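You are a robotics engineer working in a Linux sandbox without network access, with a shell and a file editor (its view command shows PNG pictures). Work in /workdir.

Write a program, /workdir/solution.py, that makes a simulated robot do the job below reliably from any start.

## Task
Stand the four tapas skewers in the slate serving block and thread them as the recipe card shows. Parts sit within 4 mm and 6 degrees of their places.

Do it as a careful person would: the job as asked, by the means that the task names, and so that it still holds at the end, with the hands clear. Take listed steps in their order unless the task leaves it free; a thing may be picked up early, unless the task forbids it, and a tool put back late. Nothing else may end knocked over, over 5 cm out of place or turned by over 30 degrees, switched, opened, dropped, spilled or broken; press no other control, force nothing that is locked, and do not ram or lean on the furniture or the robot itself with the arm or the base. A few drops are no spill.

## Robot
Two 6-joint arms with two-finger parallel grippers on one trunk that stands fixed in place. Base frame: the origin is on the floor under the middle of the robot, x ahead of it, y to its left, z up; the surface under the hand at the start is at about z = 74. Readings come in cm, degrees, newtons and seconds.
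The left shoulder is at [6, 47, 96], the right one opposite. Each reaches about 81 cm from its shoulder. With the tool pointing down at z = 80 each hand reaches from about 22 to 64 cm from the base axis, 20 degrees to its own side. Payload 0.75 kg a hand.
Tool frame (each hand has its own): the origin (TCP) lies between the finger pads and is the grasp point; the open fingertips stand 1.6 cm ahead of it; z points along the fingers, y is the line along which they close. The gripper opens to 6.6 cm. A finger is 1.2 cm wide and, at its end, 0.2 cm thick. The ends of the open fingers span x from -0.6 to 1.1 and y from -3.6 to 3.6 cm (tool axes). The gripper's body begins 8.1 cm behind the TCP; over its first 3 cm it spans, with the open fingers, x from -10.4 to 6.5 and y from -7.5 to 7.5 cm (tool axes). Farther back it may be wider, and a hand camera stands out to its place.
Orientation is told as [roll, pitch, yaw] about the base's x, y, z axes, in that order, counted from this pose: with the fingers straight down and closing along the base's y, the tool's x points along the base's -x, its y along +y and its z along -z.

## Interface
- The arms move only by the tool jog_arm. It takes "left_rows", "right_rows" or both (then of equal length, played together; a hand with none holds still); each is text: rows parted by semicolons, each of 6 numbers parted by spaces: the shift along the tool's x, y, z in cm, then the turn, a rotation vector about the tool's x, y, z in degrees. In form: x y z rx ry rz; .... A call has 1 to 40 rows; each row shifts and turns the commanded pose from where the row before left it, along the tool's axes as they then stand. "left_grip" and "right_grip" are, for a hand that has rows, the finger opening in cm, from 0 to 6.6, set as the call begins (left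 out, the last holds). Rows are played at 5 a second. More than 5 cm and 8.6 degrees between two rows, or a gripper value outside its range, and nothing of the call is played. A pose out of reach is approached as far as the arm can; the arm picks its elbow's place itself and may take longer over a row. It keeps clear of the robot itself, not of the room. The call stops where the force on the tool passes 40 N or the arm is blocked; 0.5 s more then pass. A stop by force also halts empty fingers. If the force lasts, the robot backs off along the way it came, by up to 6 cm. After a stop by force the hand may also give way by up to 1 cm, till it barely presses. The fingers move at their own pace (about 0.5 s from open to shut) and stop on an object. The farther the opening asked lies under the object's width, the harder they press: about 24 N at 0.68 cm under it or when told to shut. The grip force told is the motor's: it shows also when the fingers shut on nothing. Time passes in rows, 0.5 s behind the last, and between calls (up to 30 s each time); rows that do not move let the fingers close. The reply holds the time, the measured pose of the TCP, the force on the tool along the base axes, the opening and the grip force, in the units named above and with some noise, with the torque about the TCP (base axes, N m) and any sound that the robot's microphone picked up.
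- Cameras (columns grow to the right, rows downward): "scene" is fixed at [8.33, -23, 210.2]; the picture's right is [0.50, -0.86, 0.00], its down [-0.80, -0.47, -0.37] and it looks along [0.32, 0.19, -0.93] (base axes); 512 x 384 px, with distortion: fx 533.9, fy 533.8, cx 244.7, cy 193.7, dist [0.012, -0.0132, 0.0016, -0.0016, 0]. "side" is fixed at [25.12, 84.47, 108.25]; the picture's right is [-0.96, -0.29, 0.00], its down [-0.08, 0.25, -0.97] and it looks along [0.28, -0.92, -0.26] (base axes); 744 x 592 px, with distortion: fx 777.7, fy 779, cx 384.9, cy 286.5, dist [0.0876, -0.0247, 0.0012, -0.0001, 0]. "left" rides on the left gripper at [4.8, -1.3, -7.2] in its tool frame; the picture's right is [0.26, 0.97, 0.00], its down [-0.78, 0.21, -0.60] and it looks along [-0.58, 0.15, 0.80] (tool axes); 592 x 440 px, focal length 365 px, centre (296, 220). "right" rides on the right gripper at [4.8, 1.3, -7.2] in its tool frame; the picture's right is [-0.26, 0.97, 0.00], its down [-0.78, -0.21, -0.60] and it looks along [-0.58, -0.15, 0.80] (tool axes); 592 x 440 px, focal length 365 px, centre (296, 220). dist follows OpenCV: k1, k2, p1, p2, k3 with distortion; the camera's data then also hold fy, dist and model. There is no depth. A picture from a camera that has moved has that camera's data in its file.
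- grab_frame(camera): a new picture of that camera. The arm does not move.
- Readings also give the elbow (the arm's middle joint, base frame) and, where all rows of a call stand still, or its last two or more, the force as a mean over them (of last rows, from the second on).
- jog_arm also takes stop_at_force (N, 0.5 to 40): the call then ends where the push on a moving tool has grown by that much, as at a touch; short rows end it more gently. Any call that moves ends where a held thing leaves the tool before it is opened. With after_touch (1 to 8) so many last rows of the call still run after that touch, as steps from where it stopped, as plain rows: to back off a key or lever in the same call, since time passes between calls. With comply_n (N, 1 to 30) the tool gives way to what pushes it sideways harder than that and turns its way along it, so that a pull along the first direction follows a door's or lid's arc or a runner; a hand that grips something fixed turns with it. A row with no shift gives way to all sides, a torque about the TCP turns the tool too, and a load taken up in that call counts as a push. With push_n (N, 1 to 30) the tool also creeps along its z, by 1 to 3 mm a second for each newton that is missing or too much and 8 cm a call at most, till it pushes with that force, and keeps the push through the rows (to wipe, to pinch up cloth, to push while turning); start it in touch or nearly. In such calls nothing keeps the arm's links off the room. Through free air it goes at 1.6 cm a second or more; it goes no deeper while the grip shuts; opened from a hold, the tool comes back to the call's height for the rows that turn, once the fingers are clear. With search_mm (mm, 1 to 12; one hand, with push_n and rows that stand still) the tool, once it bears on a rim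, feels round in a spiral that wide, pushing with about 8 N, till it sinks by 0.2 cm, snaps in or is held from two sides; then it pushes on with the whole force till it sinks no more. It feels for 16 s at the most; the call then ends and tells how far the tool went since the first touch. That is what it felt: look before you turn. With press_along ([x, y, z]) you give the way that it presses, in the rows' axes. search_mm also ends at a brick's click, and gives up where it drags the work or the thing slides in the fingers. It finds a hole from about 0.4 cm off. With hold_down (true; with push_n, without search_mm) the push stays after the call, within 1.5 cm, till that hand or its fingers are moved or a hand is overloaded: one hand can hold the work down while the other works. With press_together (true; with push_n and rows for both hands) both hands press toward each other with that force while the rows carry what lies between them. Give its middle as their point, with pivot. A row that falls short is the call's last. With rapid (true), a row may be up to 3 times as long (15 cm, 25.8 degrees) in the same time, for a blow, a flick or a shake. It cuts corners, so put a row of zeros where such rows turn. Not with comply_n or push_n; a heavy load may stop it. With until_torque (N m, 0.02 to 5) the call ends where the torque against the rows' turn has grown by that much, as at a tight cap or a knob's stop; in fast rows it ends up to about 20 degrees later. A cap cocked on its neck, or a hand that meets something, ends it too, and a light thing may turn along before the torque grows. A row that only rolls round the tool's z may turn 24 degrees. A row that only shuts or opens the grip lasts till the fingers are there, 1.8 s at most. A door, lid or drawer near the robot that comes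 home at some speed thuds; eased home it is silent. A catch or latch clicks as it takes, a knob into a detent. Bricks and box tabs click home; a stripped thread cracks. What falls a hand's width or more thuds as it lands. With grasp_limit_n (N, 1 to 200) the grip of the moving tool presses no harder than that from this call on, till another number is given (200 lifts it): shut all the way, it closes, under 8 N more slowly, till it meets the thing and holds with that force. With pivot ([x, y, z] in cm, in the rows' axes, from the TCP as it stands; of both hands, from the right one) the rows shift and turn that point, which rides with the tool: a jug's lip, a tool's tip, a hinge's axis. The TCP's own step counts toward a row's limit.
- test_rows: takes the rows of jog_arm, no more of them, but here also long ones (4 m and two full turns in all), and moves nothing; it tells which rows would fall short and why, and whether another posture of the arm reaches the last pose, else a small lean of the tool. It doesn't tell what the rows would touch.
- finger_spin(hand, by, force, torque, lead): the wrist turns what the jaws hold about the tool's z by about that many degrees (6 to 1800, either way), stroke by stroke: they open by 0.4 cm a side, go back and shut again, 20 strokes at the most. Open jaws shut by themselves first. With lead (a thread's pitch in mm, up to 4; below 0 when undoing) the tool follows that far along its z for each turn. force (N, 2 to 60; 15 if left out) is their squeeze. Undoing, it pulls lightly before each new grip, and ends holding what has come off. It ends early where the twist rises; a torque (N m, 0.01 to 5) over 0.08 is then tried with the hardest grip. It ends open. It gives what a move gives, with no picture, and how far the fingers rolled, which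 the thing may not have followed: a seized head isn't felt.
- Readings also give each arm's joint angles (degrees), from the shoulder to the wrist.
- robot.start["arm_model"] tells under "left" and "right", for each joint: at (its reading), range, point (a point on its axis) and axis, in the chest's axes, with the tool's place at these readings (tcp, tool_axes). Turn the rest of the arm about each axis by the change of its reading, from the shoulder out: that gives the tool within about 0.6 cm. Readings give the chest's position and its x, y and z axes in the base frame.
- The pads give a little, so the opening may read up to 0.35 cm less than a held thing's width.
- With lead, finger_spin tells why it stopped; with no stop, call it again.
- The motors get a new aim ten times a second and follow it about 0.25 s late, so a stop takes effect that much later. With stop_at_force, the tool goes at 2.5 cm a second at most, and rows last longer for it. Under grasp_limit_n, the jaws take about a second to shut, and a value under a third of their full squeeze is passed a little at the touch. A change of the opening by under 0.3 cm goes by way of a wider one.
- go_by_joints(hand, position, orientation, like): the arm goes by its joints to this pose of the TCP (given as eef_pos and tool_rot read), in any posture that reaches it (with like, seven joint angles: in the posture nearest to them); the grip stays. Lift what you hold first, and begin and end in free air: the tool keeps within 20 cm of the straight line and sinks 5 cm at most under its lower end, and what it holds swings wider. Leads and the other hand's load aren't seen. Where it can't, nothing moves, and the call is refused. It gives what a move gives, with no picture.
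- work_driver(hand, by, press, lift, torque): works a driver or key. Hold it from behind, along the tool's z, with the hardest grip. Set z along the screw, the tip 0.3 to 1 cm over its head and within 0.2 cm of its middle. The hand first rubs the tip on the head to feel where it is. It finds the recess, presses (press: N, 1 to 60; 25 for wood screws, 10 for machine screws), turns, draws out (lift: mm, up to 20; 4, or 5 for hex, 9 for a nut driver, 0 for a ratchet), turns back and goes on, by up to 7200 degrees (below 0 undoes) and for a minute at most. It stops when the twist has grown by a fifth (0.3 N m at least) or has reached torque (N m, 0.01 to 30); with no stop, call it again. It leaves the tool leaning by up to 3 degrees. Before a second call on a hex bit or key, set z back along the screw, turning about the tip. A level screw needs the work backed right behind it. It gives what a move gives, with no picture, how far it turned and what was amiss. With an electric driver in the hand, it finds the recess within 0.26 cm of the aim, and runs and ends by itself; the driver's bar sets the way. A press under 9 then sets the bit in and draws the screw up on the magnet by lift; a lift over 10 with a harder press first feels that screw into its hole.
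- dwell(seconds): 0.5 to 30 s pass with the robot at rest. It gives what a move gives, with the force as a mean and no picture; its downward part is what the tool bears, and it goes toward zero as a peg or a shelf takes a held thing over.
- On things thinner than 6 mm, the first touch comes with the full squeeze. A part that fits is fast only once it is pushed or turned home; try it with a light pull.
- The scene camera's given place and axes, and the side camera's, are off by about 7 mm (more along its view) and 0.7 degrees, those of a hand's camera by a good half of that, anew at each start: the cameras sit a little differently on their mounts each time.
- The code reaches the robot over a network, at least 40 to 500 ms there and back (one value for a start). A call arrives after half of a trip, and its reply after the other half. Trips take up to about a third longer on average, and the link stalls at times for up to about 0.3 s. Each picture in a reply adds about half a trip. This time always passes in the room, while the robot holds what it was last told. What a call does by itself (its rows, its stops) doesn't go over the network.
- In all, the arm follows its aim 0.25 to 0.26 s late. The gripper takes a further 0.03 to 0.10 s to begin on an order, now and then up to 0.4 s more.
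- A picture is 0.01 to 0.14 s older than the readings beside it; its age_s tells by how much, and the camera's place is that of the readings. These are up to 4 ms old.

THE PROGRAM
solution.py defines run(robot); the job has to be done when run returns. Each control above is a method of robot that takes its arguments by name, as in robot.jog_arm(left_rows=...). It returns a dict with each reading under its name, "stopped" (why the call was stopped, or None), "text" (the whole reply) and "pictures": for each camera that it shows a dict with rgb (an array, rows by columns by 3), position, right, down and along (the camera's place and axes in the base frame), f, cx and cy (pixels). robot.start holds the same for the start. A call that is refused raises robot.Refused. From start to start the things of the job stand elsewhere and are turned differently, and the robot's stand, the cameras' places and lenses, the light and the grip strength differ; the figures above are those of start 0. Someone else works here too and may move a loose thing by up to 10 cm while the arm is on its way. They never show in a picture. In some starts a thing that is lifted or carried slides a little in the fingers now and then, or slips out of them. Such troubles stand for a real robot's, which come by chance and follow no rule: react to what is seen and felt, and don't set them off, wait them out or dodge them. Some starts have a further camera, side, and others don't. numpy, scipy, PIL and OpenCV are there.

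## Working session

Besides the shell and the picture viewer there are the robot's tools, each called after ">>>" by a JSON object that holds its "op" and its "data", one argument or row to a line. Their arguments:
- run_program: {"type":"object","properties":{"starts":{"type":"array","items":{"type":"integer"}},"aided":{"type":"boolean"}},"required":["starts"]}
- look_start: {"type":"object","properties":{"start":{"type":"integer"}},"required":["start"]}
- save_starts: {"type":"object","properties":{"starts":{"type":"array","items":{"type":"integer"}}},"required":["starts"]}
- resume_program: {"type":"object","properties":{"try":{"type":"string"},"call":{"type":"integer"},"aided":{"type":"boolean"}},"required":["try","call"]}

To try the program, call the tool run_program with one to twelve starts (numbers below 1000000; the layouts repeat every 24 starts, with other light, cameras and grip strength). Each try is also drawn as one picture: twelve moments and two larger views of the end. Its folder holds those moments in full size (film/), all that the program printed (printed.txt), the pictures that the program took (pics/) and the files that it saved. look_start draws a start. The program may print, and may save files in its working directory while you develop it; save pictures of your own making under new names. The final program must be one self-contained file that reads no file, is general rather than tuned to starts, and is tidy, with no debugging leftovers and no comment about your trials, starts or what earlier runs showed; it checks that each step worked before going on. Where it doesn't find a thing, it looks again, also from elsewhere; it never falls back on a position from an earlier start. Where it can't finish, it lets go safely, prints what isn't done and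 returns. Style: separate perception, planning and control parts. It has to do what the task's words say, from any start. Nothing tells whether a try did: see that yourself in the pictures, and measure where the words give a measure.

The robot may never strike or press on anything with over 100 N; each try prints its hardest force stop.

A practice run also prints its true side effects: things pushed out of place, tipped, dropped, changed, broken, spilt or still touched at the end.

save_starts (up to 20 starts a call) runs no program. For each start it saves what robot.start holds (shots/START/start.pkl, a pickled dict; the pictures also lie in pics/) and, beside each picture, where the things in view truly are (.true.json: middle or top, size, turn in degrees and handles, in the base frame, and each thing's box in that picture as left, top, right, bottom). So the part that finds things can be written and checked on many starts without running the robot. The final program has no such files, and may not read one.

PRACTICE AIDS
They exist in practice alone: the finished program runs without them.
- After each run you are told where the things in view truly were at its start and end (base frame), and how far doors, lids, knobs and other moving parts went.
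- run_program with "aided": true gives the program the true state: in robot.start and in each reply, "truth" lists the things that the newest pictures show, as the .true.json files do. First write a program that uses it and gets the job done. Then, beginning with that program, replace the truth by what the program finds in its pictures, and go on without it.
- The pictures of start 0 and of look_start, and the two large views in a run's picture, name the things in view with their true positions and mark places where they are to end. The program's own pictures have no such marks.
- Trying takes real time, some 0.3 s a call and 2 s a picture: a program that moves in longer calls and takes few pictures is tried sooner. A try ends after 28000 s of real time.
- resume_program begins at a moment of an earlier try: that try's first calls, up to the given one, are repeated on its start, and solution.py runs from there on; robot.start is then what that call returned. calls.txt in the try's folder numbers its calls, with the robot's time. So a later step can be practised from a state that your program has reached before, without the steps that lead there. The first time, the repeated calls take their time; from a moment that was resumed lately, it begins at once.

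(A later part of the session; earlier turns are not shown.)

```bash
cd /workdir; awk '$2>4400' runs/024_start31219/calls.txt | awk '{printf "%s:%s:%s ", $1,int($2),substr($4,1,1)} END{print ""}' | cut -c1-1500; ls runs/024_start31219/pics/*.png | sed 's/.*\///' | sort -n | tail -130 | tr '\n' ' ' | sed 's/_right.png/r/g; s/_left.png/l/g'; cat runs/024_start31219/pics/$(ls runs/024_start31219/pics/ | grep json | sort -n | tail -1)
```

```text
1550:4402:j 1551:4402:g 1552:4405:j 1553:4405:g 1554:4410:j 1555:4411:g 1556:4415:j 1557:4415:g 1558:4419:j 1559:4419:g 1560:4422:j 1561:4422:g 1562:4426:j 1563:4427:g 1564:4432:j 1565:4432:g 1566:4435:j 1567:4436:g 1568:4445:j 1569:4448:j 1570:4448:g 1571:4454:j 1572:4455:g 1573:4461:j 1574:4467:j 1575:4467:g 1576:4471:j 1577:4471:g 1578:4478:j 1579:4478:g 1580:4481:j 1581:4482:g 1582:4485:j 1583:4486:g 1584:4489:j 1585:4490:g 1586:4493:j 1587:4493:g 1588:4497:j 1589:4497:g 1590:4500:j 1591:4501:g 1592:4530:j 1593:4531:g 1594:4534:j 1595:4534:g 1596:4537:j 1597:4537:g 1598:4539:j 1599:4540:g 1600:4541:j 1601:4544:j 1602:4547:j 1603:4547:g 1604:4556:j 1605:4557:g 1606:4567:j 1607:4571:j 1608:4571:g 1609:4573:j 1610:4574:g 1611:4576:j 1612:4578:j 1613:4579:j 1614:4581:j 1615:4583:j 1616:4584:g 1617:4591:j 1618:4597:j 1619:4598:g 1620:4601:j 1621:4601:g 1622:4604:j 1623:4605:g 1624:4607:j 1625:4607:g 1626:4609:j 1627:4612:j 1628:4614:j 1629:4614:g 1630:4623:j 1631:4623:g 1632:4626:j 1633:4627:g 1634:4631:j 1635:4632:g 1636:4634:j 1637:4635:j 1638:4636:j 1639:4638:j 1640:4639:j 1641:4641:j 1642:4642:j 1643:4644:j 1644:4645:j 1645:4646:j 1646:4648:j 1647:4649:g 1648:4651:j 1649:4653:j 1650:4655:j 1651:4658:j 1652:4658:g 1653:4663:j 1654:4670:j 1655:4670:g 1656:4674:j 1657:4674:g 1658:4679:j 1659:4679:g 1660:4683:j 1661:4684:g 1662:4687:j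 1663:4687:g 1664:4691:j 1665:4692:g 1666:4696:j 1667:4697:g 1668:4700:j 1669:4701:g 1670:4709:j 1671:4710:g 1672:4713:j 1673:4713:g 1674:4717:j 
1593r 1596l 1598l 1600l 1602l 1604l 1606l 1608l 1610l 1612l 1614l 1616l 1618l 1620l 1622l 1624l 1626l 1628l 1630l 1632l 1634l 1636l 1638l 1640l 1642l 1644l 1647l 1649l 1653r 1655r 1657r 1659r 1661r 1663r 1665r 1667r 1669r 1671r 1673r 1675r 1677r 1681r 1683r 1686r 1688r 1694r 1697l 1699l 1701l 1703l 1707l 1709l 1711l 1713l 1725l 1730l 1733l 1735l 1737l 1739l 1741l 1743l 1746l 1748l 1750l 1752l 1754l 1756l 1759r 1761r 1763r 1765r 1768r 1770r 1772r 1774r 1776r 1778r 1780r 1783r 1785r 1787r 1789r 1791r 1793r 1795r 1797r 1799r 1801r 1803r 1805r 1807r 1809r 1811r 1813r 1816l 1818l 1820l 1822l 1824l 1826l 1828l 1830l 1832l 1834l 1837l 1839l 1841l 1843l 1845l 1847l 1849l 1851l 1853l 1855l 1857l 1860l 1863r 1865r 1867r 1869r 1871r 1873r 1875r 1877r 1879r 1881r 1883r 1885r 1887r {"position": [59.03, -61.38, 107.01], "right": [-0.9826, 0.0478, -0.1792], "down": [0.0184, 0.9866, 0.162], "along": [0.1844, 0.1559, -0.9704], "f": 364.6, "cx": 296.0, "cy": 220.0, "age_s": 0.039}
```

```bash
cd /workdir; cat > tools/showcalls.py <<'E'
import sys, glob, cv2, numpy as np
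run, name, cols = 'runs/' + sys.argv[1], sys.argv[2], int(sys.argv[3])
grabs = [int(l.split()[0]) for l in open(run + '/calls.txt') if 'grab_frame' in l]
files = [f for f in sorted(glob.glob(run + '/pics/*.png'), key=lambda f: int(f.split('/')[-1].split('_')[0])) if '/000_' not in f]
by = dict(zip(grabs, files)); ims = []
for a in sys.argv[4:]:
    lo, hi = (map(int, a.split('-')) if '-' in a else (int(a), int(a)))
    for k in grabs:
        if lo <= k <= hi:
            im = cv2.resize(cv2.imread(by[k]), (385, 286), interpolation=cv2.INTER_AREA); im = np.uint8(255 * (im / 255.) ** 0.75)
            cv2.putText(im, '%d %s' % (k, by[k].split('_')[-1][0]), (4, 16), 0, .6, (0, 255, 255), 2); ims.append(im)
ims += [0 * ims[0]] * (-len(ims) % cols)
cv2.imwrite('view/' + name + '.png', np.vstack([np.hstack(ims[i:i + cols]) for i in range(0, len(ims), cols)]))
E
python3 tools/showcalls.py 024_start31219 a 4 1593-1660
```

```text
(no output)
```

View /workdir/view/a.png

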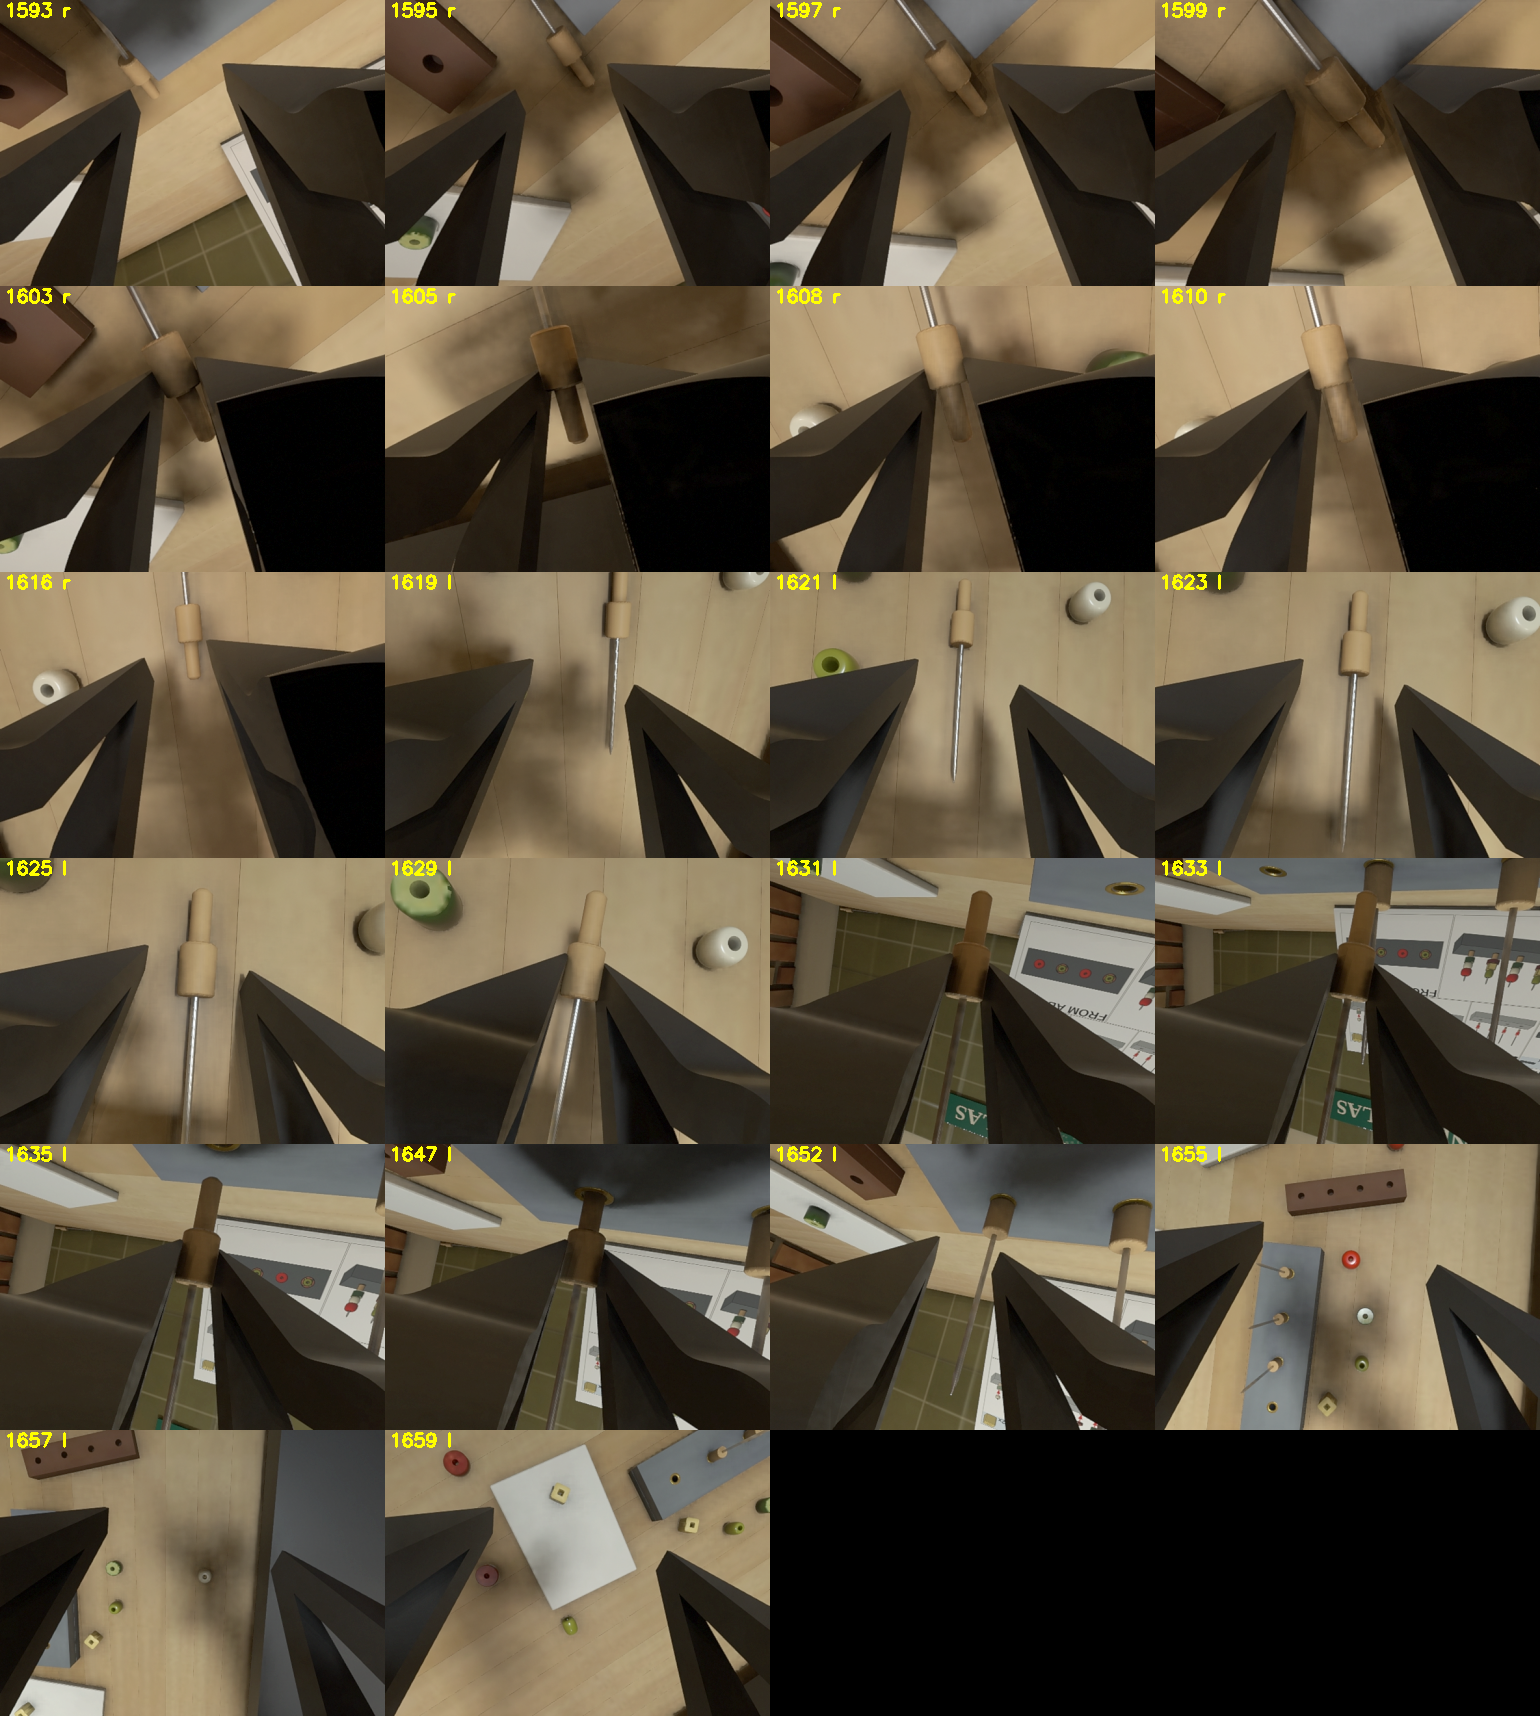

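>>> {"op": "save_starts", "data": {
  "starts": [31219,500,501,502,503,504,505,506,507,508,509,510,511,512,513,514,515,516,517,518]
}}

```text
shots/31219: start.pkl, pics/000_scene.true.json, pics/000_right.true.json, pics/000_left.true.json, pics/000_side.true.json
shots/500: start.pkl, pics/000_scene.true.json, pics/000_right.true.json, pics/000_left.true.json, pics/000_side.true.json
shots/501: start.pkl, pics/000_scene.true.json, pics/000_right.true.json, pics/000_left.true.json, pics/000_side.true.json
shots/502: start.pkl, pics/000_scene.true.json, pics/000_right.true.json, pics/000_left.true.json, pics/000_side.true.json
shots/503: start.pkl, pics/000_scene.true.json, pics/000_right.true.json, pics/000_left.true.json, pics/000_side.true.json
shots/504: start.pkl, pics/000_scene.true.json, pics/000_right.true.json, pics/000_left.true.json, pics/000_side.true.json
shots/505: start.pkl, pics/000_scene.true.json, pics/000_right.true.json, pics/000_left.true.json, pics/000_side.true.json
shots/506: start.pkl, pics/000_scene.true.json, pics/000_right.true.json, pics/000_left.true.json, pics/000_side.true.json
shots/507: start.pkl, pics/000_scene.true.json, pics/000_right.true.json, pics/000_left.true.json, pics/000_side.true.json
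shots/508: start.pkl, pics/000_scene.true.json, pics/000_right.true.json, pics/000_left.true.json, pics/000_side.true.json
shots/509: start.pkl, pics/000_scene.true.json, pics/000_right.true.json, pics/000_left.true.json, pics/000_side.true.json
shots/510: start.pkl, pics/000_scene.true.json, pics/000_right.true.json, pics/000_left.true.json, pics/000_side.true.json
shots/511: start.pkl, pics/000_scene.true.json, pics/000_right.true.json, pics/000_left.true.json, pics/000_side.true.json
shots/512: start.pkl, pics/000_scene.true.json, pics/000_right.true.json, pics/000_left.true.json, pics/000_side.true.json
shots/513: start.pkl, pics/000_scene.true.json, pics/000_right.true.json, pics/000_left.true.json, pics/000_side.true.json
shots/514: start.pkl, pics/000_scene.true.json, pics/000_right.true.json, pics/000_left.true.json, pics/000_side.true.json
shots/515: start.pkl, pics/000_scene.true.json, pics/000_right.true.json, pics/000_left.true.json, pics/000_side.true.json
shots/516: start.pkl, pics/000_scene.true.json, pics/000_right.true.json, pics/000_left.true.json, pics/000_side.true.json
shots/517: start.pkl, pics/000_scene.true.json, pics/000_right.true.json, pics/000_left.true.json, pics/000_side.true.json
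shots/518: start.pkl, pics/000_scene.true.json, pics/000_right.true.json, pics/000_left.true.json, pics/000_side.true.json
```

```bash
cd /workdir; cat src/32_fitting.py; sed -n 75,201p src/30_views.py
```

```text
# =============================================================================
# Perception: fitting a thing's pose to pictures
# =============================================================================

Fit = namedtuple("Fit", "pose edges colour")


def leeway(tilt, yaw, sideways, height):
    """How far a pose may be off: turns in degrees and shifts in cm."""
    return np.array([*np.radians([tilt, tilt, yaw]), sideways, sideways, height]) + 1e-4


def best_shift(view, thing, lines, reach):
    """The shift in the picture, up to a reach in pixels, at which an outline fits best."""
    some = slice(None, None, max(1, len(lines.pixels) // 60))
    pixels, normals, outer = lines.pixels[some], lines.normals[some], lines.outer[some]
    depth = np.clip(0.25 * view.scale(place(thing.pose)), 2.0, 5.0) * normals[outer]
    shift, step = np.zeros(2), max(1.0, reach / 10)
    while step >= 0.7:
        steps = np.arange(-(reach // step), reach // step + 1) * step
        shifts = shift + np.stack(np.meshgrid(steps, steps), -1).reshape(-1, 2)
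        at = pixels + shifts[:, None]
        seen = view.within(at)
        contrast = view.contrast(at, normals * max(1.0, step / 2.5))
        merit = np.mean(contrast / (contrast + 2 * FAINTEST_EDGE) * seen, 1)
        if outer.any() and thing.name != "skewer":
            wide = depth * max(1.0, step / 3)
            inside, outside = (likeness(view.tone(at[:, outer] + side * wide), thing.name) for side in (-1, 1))
            merit += 0.6 * np.mean((inside - outside) * seen[:, outer], 1)
        shift, reach, step = shifts[merit.argmax()], step, step / 2
    return shift


def edges_shown(thing, view, lines, shift=(0.0, 0.0)):
    """From 0 to 1 for each point of an outline: whether the picture has an edge there."""
    offsets, strength = view.find_edges(lines.pixels + shift, lines.normals * lines.zooms, 3)
    tolerance = max(1.0, 0.05 * view.scale(place(thing.pose)))
    return np.clip(strength / FAINTEST_EDGE - 1.0, 0.0, 1.0) * np.exp(-0.5 * (offsets / tolerance) ** 2)


def colour_shown(thing, view, lines, shift):
    """From 0 to 1 for each point of an outline: whether the thing's colour lies inside it."""
    depth = np.clip(0.3 * view.scale(place(thing.pose)), 2.0, 8.0)
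    return likeness(view.tone((lines.pixels + shift - depth * lines.normals)[lines.outer]), thing.name)


def agreement(thing, view, bodies=()):
    """The share of a thing's expected edges that a view shows; 0 if too few are in sight."""
    lines = outline(thing.shape, thing.pose, view, bodies)
    return np.mean(edges_shown(thing, view, lines)) if len(lines.points) >= 8 else 0.0


def fit(thing, views, spread, search=0.0, bodies=(), slack=0.03, pivot=None, reaches=(0.25, 0.14, 0.08)):
    """The pose near a thing's believed one that best fits the edges in some views.

    The spread tells how far the belief may be off in the pivot's frame, the search how far to look
    for the thing in each picture and the slack how far each camera may be off, both in cm.
    """
    pivot = frame(place(thing.pose)) if pivot is None else pivot
    relative = inverse(pivot) @ thing.pose
    trial, shifts = Thing(thing.name, thing.pose), {}
    for view in views:
        lines = outline(thing.shape, thing.pose, view, bodies)
        if len(lines.points) >= 10:
            reach = search * view.scale(place(thing.pose))
            shifts[view] = best_shift(view, thing, lines, reach) if search else np.zeros(2)
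    slack = np.broadcast_to(slack, len(views))[[view in shifts for view in views]]
    views = list(shifts)
    if not views:
        return Fit(thing.pose, 0.0, 0.0)
    scales = np.array([view.scale(place(thing.pose)) for view in views])
    spread = np.concatenate([spread, np.repeat(0.4 + slack * scales, 2)])
    values = np.zeros(len(spread))
    for reach in reaches:
        sightings = [sight_edges(view, outline(thing.shape, trial.pose, view, bodies), max(2.0, reach * scale),
                                 shifts[view]) for view, scale in zip(views, scales)]
        if not values.any():
            values[6:] = np.concatenate(list(shifts.values()))

        def residuals(probe):
            pose = pivot @ nudge(probe[:, :6]) @ relative
            return np.concatenate([misses(view, inverse(view.pose) @ pose, sighting)
                                   + probe[:, 6 + 2 * k:8 + 2 * k] @ sighting.normals.T
                                   for k, (view, sighting) in enumerate(zip(views, sightings))], -1)

        weights = np.concatenate([0.3 * sighting.weights for sighting in sightings])
        values = settle(residuals, values, spread, weights, max(0.6, 0.3 * reach * scales.mean()))
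        trial.pose = pivot @ nudge(values[:6]) @ relative
        shifts = dict(zip(views, values[6:].reshape(-1, 2)))
    shown = [(view, outline(thing.shape, trial.pose, view, bodies)) for view in views]
    edges = np.concatenate([edges_shown(trial, view, lines, shifts[view]) for view, lines in shown])
    colour = np.concatenate([colour_shown(trial, view, lines, shifts[view]) for view, lines in shown])
    return Fit(trial.pose, edges.sum() / (len(edges) + 3), colour.sum() / (len(colour) + 1))
    def project(self, points):
        return self.pixels((points - place(self.pose)) @ axes(self.pose))

    def scale(self, point):
        """Pixels to the centimetre at a point."""
        return self.focal[0] / max(2.0, (point - place(self.pose)) @ self.pose[:3, 2])

    def within(self, pixels, border=3.0):
        return np.all((pixels > border) & (pixels < self.size - 1 - border), -1)

    def shows(self, points, bodies=(), margin=0.15):
        """Whether points are in the picture, with neither the robot nor the given bodies before them."""
        seen = self.within(self.project(points))
        for group, beyond in ((self.screens, abs(margin)), (bodies, margin)):
            for body, pose in group:
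                if seen.any():
                    local = (np.vstack([place(self.pose), points[seen]]) - place(pose)) @ axes(pose)
                    seen[seen] = ~body.cuts(local[0], local[1:], beyond)
        return seen

    def sample(self, pixels, image=None):
        """The colours (or another image's values) at any array of pixels."""
        image = self.rgb if image is None else image
        count = pixels[..., 0].size
        grid = np.zeros((count // 1024 + 1, 1024, 2), np.float32)
        grid.reshape(-1, 2)[:count] = pixels.reshape(-1, 2)
        values = cv2.remap(image, grid, None, cv2.INTER_LINEAR, borderMode=cv2.BORDER_REPLICATE)
        values = values.reshape((-1,) + image.shape[2:])[:count]
        return values.reshape(pixels.shape[:-1] + image.shape[2:]).astype(np.float32)

    def tone(self, pixels):
        return tones(self.sample(pixels)) - self.wood

    def contrast(self, pixels, normals):
        """The strength of an edge at each pixel, across the given normals."""
        ahead, behind = self.sample(pixels + 1.2 * normals), self.sample(pixels - 1.2 * normals)
        return np.linalg.norm((ahead - behind) @ OPPONENTS, axis=-1) / (0.25 * (ahead + behind).max(-1) + 15.0)

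    def thin_line(self, pixels):
        """From 0 to 1 for rows of pixels: whether a line a few pixels wide runs along the row by each."""
        along = unit(pixels[..., -1:, :] - pixels[..., :1, :])[..., None, :]
        across = pixels[..., None, :] + np.arange(-6.0, 6.1)[:, None] * along[..., ::-1] * [1.0, -1.0]
        profile = sum(self.sample(across + step * along) for step in (-1.5, 0.0, 1.5)) / 3.0
        left, middle, right = profile[..., :-8, :], profile[..., 4:-4, :], profile[..., 8:, :]
        ridge, slope = (np.linalg.norm(change @ OPPONENTS, axis=-1) for change in (middle - (left + right) / 2, left - right))
        strength = (ridge - slope) / (0.25 * (left + right).max(-1) + 15.0)
        return np.clip(strength.max(-1) / 0.25 - 0.3, 0.0, 1.0)

    def find_edges(self, pixels, normals, reach):
        """The offset of the clearest edge near each pixel along its normal, and that edge's strength."""
        step = 0.5 if reach <= 6 else 1.0
        offsets = np.arange(-reach - 3 * step, reach + 3.1 * step, step)
        across = pixels[:, None] + offsets[:, None] * normals[:, None]
        along = (normals[:, ::-1] * [1.0, -1.0])[:, None]
        profile = sum(self.sample(across + side * along) for side in (-1.5, 0.0, 1.5)) / 3.0
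        change = (profile[:, 4:] + profile[:, 3:-1] - profile[:, 1:-3] - profile[:, :-4]) @ OPPONENTS
        slope = np.linalg.norm(change, axis=-1) * 0.4 / step
        strength = slope / (0.5 * profile[:, 2:-2].max(-1) + 15.0)
        offsets = offsets[3:-3]
        peaks = (slope[:, 1:-1] >= slope[:, :-2]) & (slope[:, 1:-1] > slope[:, 2:])
        merit = peaks * np.sqrt(strength[:, 1:-1]) * np.exp(-0.7 * (offsets / reach) ** 2)
        rows, best = np.arange(len(pixels)), merit.argmax(1)
        before, top, after = (slope[rows, best + k] for k in range(3))
        fraction = np.clip(0.5 * (before - after) / np.minimum(before - 2 * top + after, -1e-6), -0.5, 0.5)
        return offsets[best] + step * fraction, strength[rows, best + 1] * peaks[rows, best]


Outline = namedtuple("Outline", "points pixels normals zooms outer marked")
Sighting = namedtuple("Sighting", "points pixels normals weights")
FAINTEST_EDGE = 0.06


def outline(shape, pose, view, bodies=()):
    """Points of a thing (in its own frame) that should show as edges, with their pixels and normals.

    The zoom of a point tells how much nearer to the camera it is than the thing's origin.
    """
    seen_from = inverse(view.pose) @ pose
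    eye = place(inverse(seen_from))
    sight = unit(eye - shape.points)
    first, second = np.sum(shape.first * sight, 1), np.sum(shape.second * sight, 1)
    outer = (first > 0) != (second > 0)
    index = np.flatnonzero(outer | (shape.sharp & (np.minimum(first, second) > 0.17)))
    pixels = view.pixels(carry(seen_from, shape.points[index]))
    inside = view.within(pixels)
    index, pixels = index[inside], pixels[inside]
    if len(index):
        cells = np.floor(pixels / max(2.0, shape.spacing * view.scale(place(pose))))
        index = index[np.unique(cells @ [1.0, 1000.0], return_index=True)[1]]
        index = index[view.shows(carry(pose, shape.points[index]), bodies, 0.07)]
    for number, part in enumerate(shape.parts if len(shape.parts) > 1 else ()):
        index = index[(shape.part[index] == number) | ~part.cuts(eye, shape.points[index], 0.04)]
    across = np.cross(shape.tangents[index], sight[index])
    outward = shape.first[index] * np.abs(second[index, None]) + shape.second[index] * np.abs(first[index, None])
    across = np.where(outer[index, None], outward, across)
    local = carry(seen_from, shape.points[index])
    return Outline(shape.points[index], view.pixels(local), unit(across @ axes(seen_from)[:2].T),
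                   np.clip(seen_from[2, 3] / local[:, 2:], 1.0, 4.0), outer[index], shape.marked[index])


def sight_edges(view, lines, reach, shift=(0.0, 0.0)):
    """Where the edges of an outline are found in the picture."""
    pixels = lines.pixels + shift
    offsets, strength = view.find_edges(pixels, lines.normals * lines.zooms, reach)
    weights = np.clip((strength - FAINTEST_EDGE) / (2 * FAINTEST_EDGE), 0.0, 1.0)
    return Sighting(lines.points, pixels + offsets[:, None] * lines.normals * lines.zooms,
                    lines.normals / lines.zooms, weights)


def misses(view, seen_from, sighting):
    """Pixels by which a thing, posed so in the camera's frame, misses its sighted edges."""
    return np.sum((view.pixels(carry(seen_from, sighting.points)) - sighting.pixels) * sighting.normals, -1)


def settle(residuals, start, spread, weights, softness, rounds=3):
    """Robust least squares about a start that is known to within the given spreads.

    The function for the residuals takes a stack of parameter vectors.
    """
    values, steps = np.array(start, float), 1e-4 * np.eye(len(start))
    for _ in range(rounds):
        probes = residuals(np.vstack([values, values + steps]))
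        slopes = (probes[1:] - probes[0]) / 1e-4
        trust = weights / (1.0 + (probes[0] / softness) ** 2) / softness**2
        normal = (slopes * trust) @ slopes.T + np.diag(1.0 / spread**2)
        values -= np.linalg.solve(normal, slopes @ (trust * probes[0]) + values / spread**2)
    return values
```

```bash
cd /workdir; ls; ls src tools dev keep; wc -l src/*.py; cat src/38_finding.py
```

```text
dev
keep
pics
py
runs
shots
solution.py
src
start0
tools
view
dev:
base0.py
base1.py
exp1.py
exp2.py
exp3.py
exp4.py
hooks.py
kin.py
limit.py
record.py
trace.py

keep:
solution_clean_a.py
src_017
src_020
src_021
src_022

src:
10_geometry.py
20_models.py
30_views.py
32_fitting.py
35_calibration.py
36_close.py
38_finding.py
39_table.py
40_room.py
42_looks.py
45_grasps.py
47_plan.py
50_arm.py
60_job.py

tools:
_a.py
_b.py
_e.py
blockfit.py
both.sh
build.py
bulge.py
calrun.py
carve.py
check.py
colors.py
edit.py
errmodel.py
fingerfit.py
lib.py
measure.py
mont.py
moves.py
profile_fit.py
rectify.py
runlib.py
shapefit.py
sheet.py
showcalls.py
slabtruth.pkl
slabtruth.py
sysid.py
t_cal.py
t_creep.py
t_creep2.py
t_find.py
t_fit.py
t_lag.py
t_mouth.py
t_plan.py
t_scene.py
t_skewer.py
t_steps.py
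t_stick.py
truth.py
   219 src/10_geometry.py
   162 src/20_models.py
   201 src/30_views.py
    95 src/32_fitting.py
   141 src/35_calibration.py
    81 src/36_close.py
   325 src/38_finding.py
   129 src/39_table.py
   138 src/40_room.py
    94 src/42_looks.py
   146 src/45_grasps.py
   189 src/47_plan.py
   158 src/50_arm.py
   531 src/60_job.py
  2609 total


# =============================================================================
# Perception: finding things on the table
# =============================================================================

CELL = 0.5
GRID = np.stack(np.meshgrid(np.arange(16.0, 92.0, CELL), np.arange(-76.0, 70.0, CELL), [0.0], indexing="ij"), -1)[:, :, 0]
CERTAIN, SURE, LIKELY, SLAB_EDGES = 0.85, 0.78, 0.55, 0.55


def on_worktop(spots, margin=0.0):
    return np.all(np.abs(spots[..., :2] - [49.6, -6.0]) < np.subtract([32.4, 66.0], margin), -1)


def mosaic(views, heights, measure, bodies=()):
    """Maps of the table at given heights: the mean of some measures over the views that show a cell."""
    points = (GRID + np.multiply.outer(heights, UP)).reshape(-1, 3)
    total, maps = np.zeros(len(points)), 0.0
    for view in views:
        seen = view.shows(points, bodies, 0.3)
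        sight = place(view.pose) - points[seen]
        weight = sight[:, 2] ** 2 / np.sum(sight * sight, 1)
        values = np.array(measure(view, view.project(points[seen])))
        maps = maps + np.zeros((len(values), len(points)))
        total[seen] += weight
        maps[:, seen] += weight * values
    return (maps / (total + 0.1)).reshape((-1,) + GRID.shape[:2]).astype(np.float32)


def colours(*names):
    def measure(view, pixels):
        tone = view.tone(pixels)
        return [likeness(tone, name) for name in names]
    return measure


def dark_spots(view, pixels):
    """A measure that shows pale things on a pale board by their bore or their shade."""
    light, strength = tones(view.rgb)[..., 0], []
    for width in (3.0, 8.0):
        smooth = cv2.GaussianBlur(light, (0, 0), width)
        xx, xy, yy = (cv2.Sobel(smooth, -1, 2 - k, k, scale=0.25) for k in range(3))
        strength.append(width**2 * (0.5 * (xx + yy) - np.hypot(0.5 * (xx - yy), xy)))
    return [np.clip(view.sample(pixels, cv2.dilate(np.max(strength, 0), np.ones((7, 7)))) / 0.1, 0.0, 1.0)]


def peaks(merit, count, apart):
    """The highest spots of a map, or of a stack of maps, some way apart: layer, place and merit of each."""
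    merit, found = merit.reshape((-1,) + GRID.shape[:2]).copy(), []
    for _ in range(count):
        layer, row, column = np.unravel_index(merit.argmax(), merit.shape)
        found.append((layer, GRID[row, column], merit.max()))
        merit[:, np.linalg.norm(GRID - GRID[row, column], axis=-1) < apart] = -1.0
    return found


def slab_guesses(views, name, count, bodies=()):
    """The likeliest poses of a flat-topped thing, or of the card by its foot."""
    half = SHAPES[name].half
    height, middle = half[2], np.zeros(3)
    yaws = np.radians(np.arange(0.0, 180.0, 4.0))
    if name == "card":
        height, middle, half, yaws = 0.0, np.array([2.0, 0.0, 0.0]), np.array([2.0, half[1]]), yaws / 2 - np.pi / 4
    colour, wood = mosaic(views, TABLE + height, colours(name, "wood"), bodies)
    steps = np.arange(-50, 51) * CELL
    offsets = np.stack(np.meshgrid(steps, steps, [0.0], indexing="ij"), -1)[:, :, 0]
    merits = []
    for yaw in yaws:
        local = offsets @ about(2, yaw) - middle
        beyond = (np.abs(local[..., :2]) - half[:2]).max(-1)
        inside, around = beyond < -0.3, (beyond > 0.3) & (beyond < 2.5) & ((name != "card") | (local[..., 0] < 0))
        inside, around = np.float32(inside / inside.sum()), np.float32(around / around.sum())
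        standing_out = cv2.filter2D(colour, -1, inside - around, borderType=cv2.BORDER_CONSTANT)
        on_wood = cv2.filter2D(wood, -1, around, borderType=cv2.BORDER_CONSTANT)
        merits.append(standing_out * np.minimum(1.0, 0.1 + 1.5 * on_wood))
    return [frame(spot + TABLE * UP, about(2, yaws[layer])) for layer, spot, _ in peaks(np.array(merits), count, 10.0)]


def bodies_of(things):
    return [body for thing in things for body in thing.bodies()]


def near(thing, spot, distance):
    """Whether a thing is within a distance of a spot, seen from above."""
    return np.linalg.norm((place(thing.pose) - spot)[:2]) < distance


def best_views(views, thing, bodies, count=4):
    """The views that show most of a thing and from nearest, taken from places apart."""
    points = carry(thing.pose, thing.shape.skin[::len(thing.shape.skin) // 24 + 1])
    merits = np.array([view.shows(points, bodies, -0.2).mean() for view in views])
    merits = (merits > 0.15) * merits**2 * [min(view.scale(points.mean(0)), 25.0) for view in views]
    sights, chosen = unit([place(view.pose) - points.mean(0) for view in views]), []
    while len(chosen) < count and merits.max() > 0.0:
        chosen.append(merits.argmax())
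        merits *= np.minimum(1.0, 0.4 + 1.5 * np.linalg.norm(sights - sights[chosen[-1]], axis=1))
        merits[chosen] = 0.0
    return [views[index] for index in chosen]


def covered(spots, things, names, margin):
    """Whether spots lie within a margin of things of some kinds, seen from above; all behind the card counts."""
    within = np.zeros(spots.shape[:-1], bool)
    for thing in (thing for thing in things if thing.name in names):
        x, y, _ = np.moveaxis((spots - place(thing.pose)) * [1.0, 1.0, 0.0], -1, 0)
        if thing.name in SLABS:
            x, y, _ = np.moveaxis(carry(inverse(thing.pose), spots), -1, 0)
        along = x > -margin if thing.name == "card" else np.abs(x) < thing.shape.half[0] + margin
        within |= along & (np.abs(y) < thing.shape.half[1] + margin)
    return within


def support(spots, slabs):
    """The height of what lies under spots."""
    return TABLE + np.max([SHAPES[name].half[2] * covered(spots, slabs, (name,), 0.0)
                           for name in ("block", "rack", "board")], 0)


def above_ground(points, slabs):
    """How far points are from the table and from what stands on it; negative inside."""
    return np.min([points[..., 2] - TABLE] + [slab.shape.parts[0].distance(carry(inverse(slab.pose), points))
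                                             for slab in slabs], 0)


def postures(name):
    """The ways in which a piece can come to rest: on an end, on its side or leaning."""
    standing = about(2, np.radians(np.arange(0.0, 90.0, 15.0 if name == "manchego" else 90.0)))
    lying = about(2, np.radians(np.arange(0.0, 180.0, 15.0))) @ about(1, np.pi / 2)
    return standing, lying, about(2, np.radians(np.arange(0.0, 360.0, 30.0))) @ about(1, np.pi / 4)


def bore_shown(piece, views, bodies):
    """From -1 to 1: whether the piece's bore is dark in the views that should show it."""
    evidence = 0.0
    for view in views:
        sight = place(inverse(piece.pose) @ view.pose)
        end = np.sign(sight[2]) * piece.shape.half[2]
        points = carry(piece.pose, np.concatenate([ring(0.12, end, 4), ring(0.62, end, 8)]))
        if abs(unit(sight)[2]) > 0.4 and view.shows(points, bodies).all():
            light = view.tone(view.project(points))[:, 0]
            evidence += np.clip((np.median(light[4:]) - light[:4].mean()) / 0.15 - 1.0, -1.0, 1.0)
    return evidence / max(len(views), 1)


Find = namedtuple("Find", "merit thing")


def merit_of(find):
    return find.merit


def judge(name, found, views, bodies, slabs, known=False):
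    """How credible a fit is, by its edges, its colour and its bore, and by whether it rests on something.

    Glare or deep shade may hide the colour of a thing that is already known to be there.
    """
    thing = Thing(name, found.pose)
    afloat = above_ground(carry(found.pose, thing.shape.points), slabs).min()
    merit = found.edges + (0.12 * bore_shown(thing, views, bodies) if name in PIECES else 0.0)
    if name == "skewer":
        merit = 0.47 * (merit + np.mean([agreement(Thing("handle", thing.pose), view, bodies) for view in views]))
    merit *= min(1.0, 0.7 * known + found.colour / 0.25) * np.exp(-excess(abs(afloat) - 0.35, 0.5))
    thing.pose = shifted(thing.pose, -afloat * UP)
    return Find(0.0 if covered(place(found.pose)[None], slabs, ("card",), 0.5)[0] else merit, thing)


def identify(name, spot, views, things, known=False):
    """The best find of a piece that lies near a spot, in whichever posture."""
    slabs = [thing for thing in things if thing.name in SLABS]
    piece = Thing(name, frame(spot + (support(spot[None], slabs)[0] + 1.0 - spot[2]) * UP))
    views = best_views(views, piece, bodies_of(things), 5)
    if len(views) < 2 - known:
        return Find(0.0, piece)
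    bodies = bodies_of([thing for thing in things if near(thing, spot, thing.shape.extent + 5.0)])
    first = fit(piece, views, leeway(0.0, 30.0, 1.0, 0.5), 1.5, bodies, reaches=(0.4, 0.25))
    best = judge(name, first, views, bodies, slabs, known)
    for rotations, tilt in zip(postures(name), (2.0, 10.0, 15.0)):
        trials = [fit(Thing(name, frame(place(first.pose), rotation)), views, leeway(tilt, 10.0, 0.5, 0.5), 0.0,
                      bodies, reaches=(0.4, 0.25, 0.14, 0.08)) for rotation in rotations]
        best = max([best] + [judge(name, trial, views, bodies, slabs, known) for trial in trials], key=merit_of)
        if best.merit > SURE or max(trial.edges * min(1.0, trial.colour / 0.25) for trial in trials) < 0.25:
            break
    return best


def piece_spots(views, things, name):
    """Spots where a piece of a kind may lie, the likeliest first."""
    slabs = [thing for thing in things if thing.name in SLABS]
    heights, bodies = support(GRID, slabs), bodies_of(things)
    colour = mosaic(views, heights + 1.3, colours(name), bodies)[0]
    maps = [cv2.GaussianBlur(colour, (0, 0), 1.2) - cv2.GaussianBlur(colour, (0, 0), 5.0)]
    if name == "onion":
        pale = covered(GRID, slabs, ("card",), 3.0) | covered(GRID, slabs, ("board",), 1.0)
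        dark = cv2.GaussianBlur(mosaic(views, heights + 1.8, dark_spots, bodies)[0], (0, 0), 0.7)
        maps = [maps[0] * ~pale, 0.6 * dark * cv2.dilate(colour, np.ones((3, 3)))]
    ground = on_worktop(GRID) & ~covered(GRID, slabs, ("card", "rack"), 0.3) & ~covered(GRID, things, PIECES + ("skewer",), 0.5)
    found = [peak for merit in maps for peak in peaks(merit * ground, 16, 2.0)]
    return [spot for _, spot, merit in sorted(found, key=lambda peak: -peak[2]) if merit > 0.08]


def overlap(one, other):
    """Whether two finds are of one and the same thing."""
    beads = [carry(thing.pose, thing.shape.beads[:, :3]) for thing in (one, other)]
    return np.median(KDTree(beads[0]).query(beads[1])[0]) < (0.8 if one.name == "skewer" else 1.5)


def distinct(finds, missing, least):
    """The best finds that have a least merit, no two at one place and no more of a kind than are missing."""
    things = []
    for merit, thing in sorted(finds, key=merit_of, reverse=True):
        if (merit > least and sum(other.name == thing.name for other in things) < missing[thing.name]
                and not any(overlap(other, thing) for other in things)):
            things.append(thing)
    return things


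def find_pieces(views, things, missing):
    """Pieces that are not among the known things; missing tells how many of each kind."""
    finds = []
    for name in sorted((name for name in PIECES if missing[name] > 0), key=lambda name: name == "onion"):
        for spot in piece_spots(views, things + distinct(finds, missing, SURE), name):
            sure = distinct(finds, missing, SURE)
            if sum(piece.name == name for piece in sure) >= missing[name]:
                break
            if not any(near(piece, spot, 1.5) for piece in sure):
                finds.append(identify(name, spot, views, things + sure))
    return distinct([find for find in finds if not any(
        near(thing, place(find.thing.pose), 1.2) for thing in things if thing.name in PIECES)], missing, LIKELY)


def share_in_sight(thing, views):
    points = carry(thing.pose, thing.shape.skin)
    return np.any([view.shows(points) for view in views], 0).mean()


def fit_slab(slab, views, bodies):
    return fit(slab, best_views(views, slab, bodies, 6), leeway(0.0, 4.0, 1.5, 0.0), 2.0, bodies,
               reaches=(1.0, 0.5, 0.25, 0.1))


def thin_lines(view, bodies):
    """The sight lines to both ends of each thin line that a view shows beside some bodies."""
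    ground = cv2.medianBlur(view.rgb, 11).astype(np.float32)
    standing_out = np.linalg.norm((view.rgb - ground) @ OPPONENTS, axis=-1) > 0.15 * (0.5 * ground.max(-1) + 15.0)
    ends = cv2.HoughLinesP(np.uint8(standing_out), 1.0, np.radians(1.0), 20, minLineLength=25, maxLineGap=3)
    ends = np.reshape([] if ends is None else ends, (-1, 2, 2))
    rays = unit(np.dstack([(ends - view.centre) / view.focal, np.ones(ends.shape[:2])])) @ axes(view.pose).T
    far = place(view.pose) + 90.0 * np.linspace(rays[:, 0], rays[:, 1], 16, axis=1)
    return rays[np.mean(view.shows(far, bodies, 0.3) * view.thin_line(view.project(far)), 1) > 0.4]


def triangulate(eye, rays, other_eye, other_rays):
    """The stretches in space that a line from one eye can have in common with a line from another."""
    planes = unit(np.cross(other_rays[:, 0], other_rays[:, 1]))
    slopes = np.einsum("aei,bi->abe", rays, planes)
    depths = (planes @ (other_eye - eye))[:, None] / np.where(np.abs(slopes) < 0.15, np.inf, slopes)
    line, other = np.nonzero(np.all((depths > 8.0) & (depths < 60.0), -1))
    ends = eye + depths[line, other, :, None] * rays[line]
    points = np.linspace(ends[:, 0], ends[:, 1], 16, axis=1)
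    sides = np.cross(other_rays[other], planes[other, None]) * [[-1.0], [1.0]]
    common = np.all(np.einsum("npi,nei->npe", points - other_eye, sides) > 0.0, -1)
    first, last, rows = common.argmax(1), 15 - common[:, ::-1].argmax(1), np.arange(len(points))
    return np.stack([points[rows, first], points[rows, last]], 1)[common.sum(1) > 5]


def shaft_shown(ends, views, bodies):
    """From 0 to 1 for pairs of ends: whether some views show a thin line all the way between them."""
    points = np.linspace(ends[:, 0], ends[:, 1], 12, axis=1)
    lengths, (seen, shown) = np.linalg.norm(ends[:, 1] - ends[:, 0], axis=1), np.zeros((2, len(ends), 12))
    for view in views:
        pixels = view.project(points)
        stretch = np.linalg.norm(pixels[:, -1] - pixels[:, 0], axis=1) / lengths
        weights = view.shows(points, bodies, 0.05) * np.minimum(1.0, stretch[:, None] / 9.0) ** 2
        some = weights.any(1)
        seen += weights
        shown[some] += weights[some] * view.thin_line(pixels[some])
    return np.mean(shown / (seen + 0.2), 1)


def shaft_guesses(views, things, count):
    """The middles and directions of the likeliest shafts anywhere on the table, at whichever slant."""
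    slabs = [thing for thing in things if thing.name in SLABS]
    bodies = bodies_of([thing for thing in things if thing.name == "card" or thing not in slabs])
    lines = [(place(view.pose), thin_lines(view, bodies)) for view in views]
    ends = np.concatenate([np.zeros((0, 2, 3))] + [triangulate(*one, *other) for one, other in itertools.combinations(lines, 2)])
    lengths, heights = np.linalg.norm(ends[:, 1] - ends[:, 0], axis=1), above_ground(ends, slabs)
    keep = ((lengths > 2.5) & (lengths < 13.0) & (heights.min(1) > 0.0) & (heights.min(1) < 5.0) & (heights.mean(1) > 0.3)
            & on_worktop(ends, (2.0, 12.0)).all(1) & ~covered(ends, slabs, ("card",), 0.0).any(1))
    ends, lengths = ends[keep], lengths[keep]
    merits = shaft_shown(ends, views, bodies_of(things)) * np.minimum(1.0, 0.6 + lengths / 15.0)
    guesses = []
    while len(guesses) < count and merits.max(initial=0.0) > 0.4:
        middle, way = ends[merits.argmax()].mean(0), unit(np.subtract(*ends[merits.argmax()]))
        guesses.append((middle, way * np.sign(way[2])))
        merits[np.linalg.norm(np.cross(ends - middle, way), axis=2).max(1) < 0.8] = 0.0
    return guesses


def skewer_along(middle, way, views, things):
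    """The best find of a skewer whose shaft runs through a point, in a direction or against it."""
    slabs, bodies = [thing for thing in things if thing.name in SLABS], bodies_of(things)
    finds = []
    for pointing, height in itertools.product((way, UP if way[2] > 0.9 else -way), np.arange(2.0, 7.7, 0.8)):
        skewer = Thing("skewer", frame(middle, turn_between(UP, pointing)) @ frame(-height * UP))
        chosen = best_views(views, skewer, bodies)
        if len(chosen) > 1:
            found = fit(skewer, chosen, leeway(6.0, 6.0, 0.4, 0.4), 0.4, bodies, pivot=frame(middle),
                        reaches=(0.4, 0.25, 0.14, 0.08))
            finds.append(judge("skewer", found, chosen, bodies, slabs))
    return max(finds, key=merit_of, default=Find(0.0, None))


def find_skewers(views, things, missing):
    """Skewers that are not among the known things: in the rack, or else wherever they have fallen."""
    rack, finds = next(thing for thing in things if thing.name == "rack"), []
    for along in RACK_HOLES if missing["skewer"] else ():
        skewer = Thing("skewer", rack.pose @ frame((along, 0.0, COLLAR_IN_RACK)))
        if not any(thing.name == "skewer" and near(thing, place(skewer.pose), 1.5) for thing in things):
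            finds.append(fit_seated(skewer, best_views(views, skewer, bodies_of(things)), bodies_of(things)))
    racked = distinct(finds, missing, LIKELY)
    if len(racked) < missing["skewer"]:
        finds = [skewer_along(*guess, views, things + racked) for guess in shaft_guesses(views, things + racked, 10)]
        racked += distinct(finds, missing - Counter(skewer=len(racked)), LIKELY)
    return racked
```

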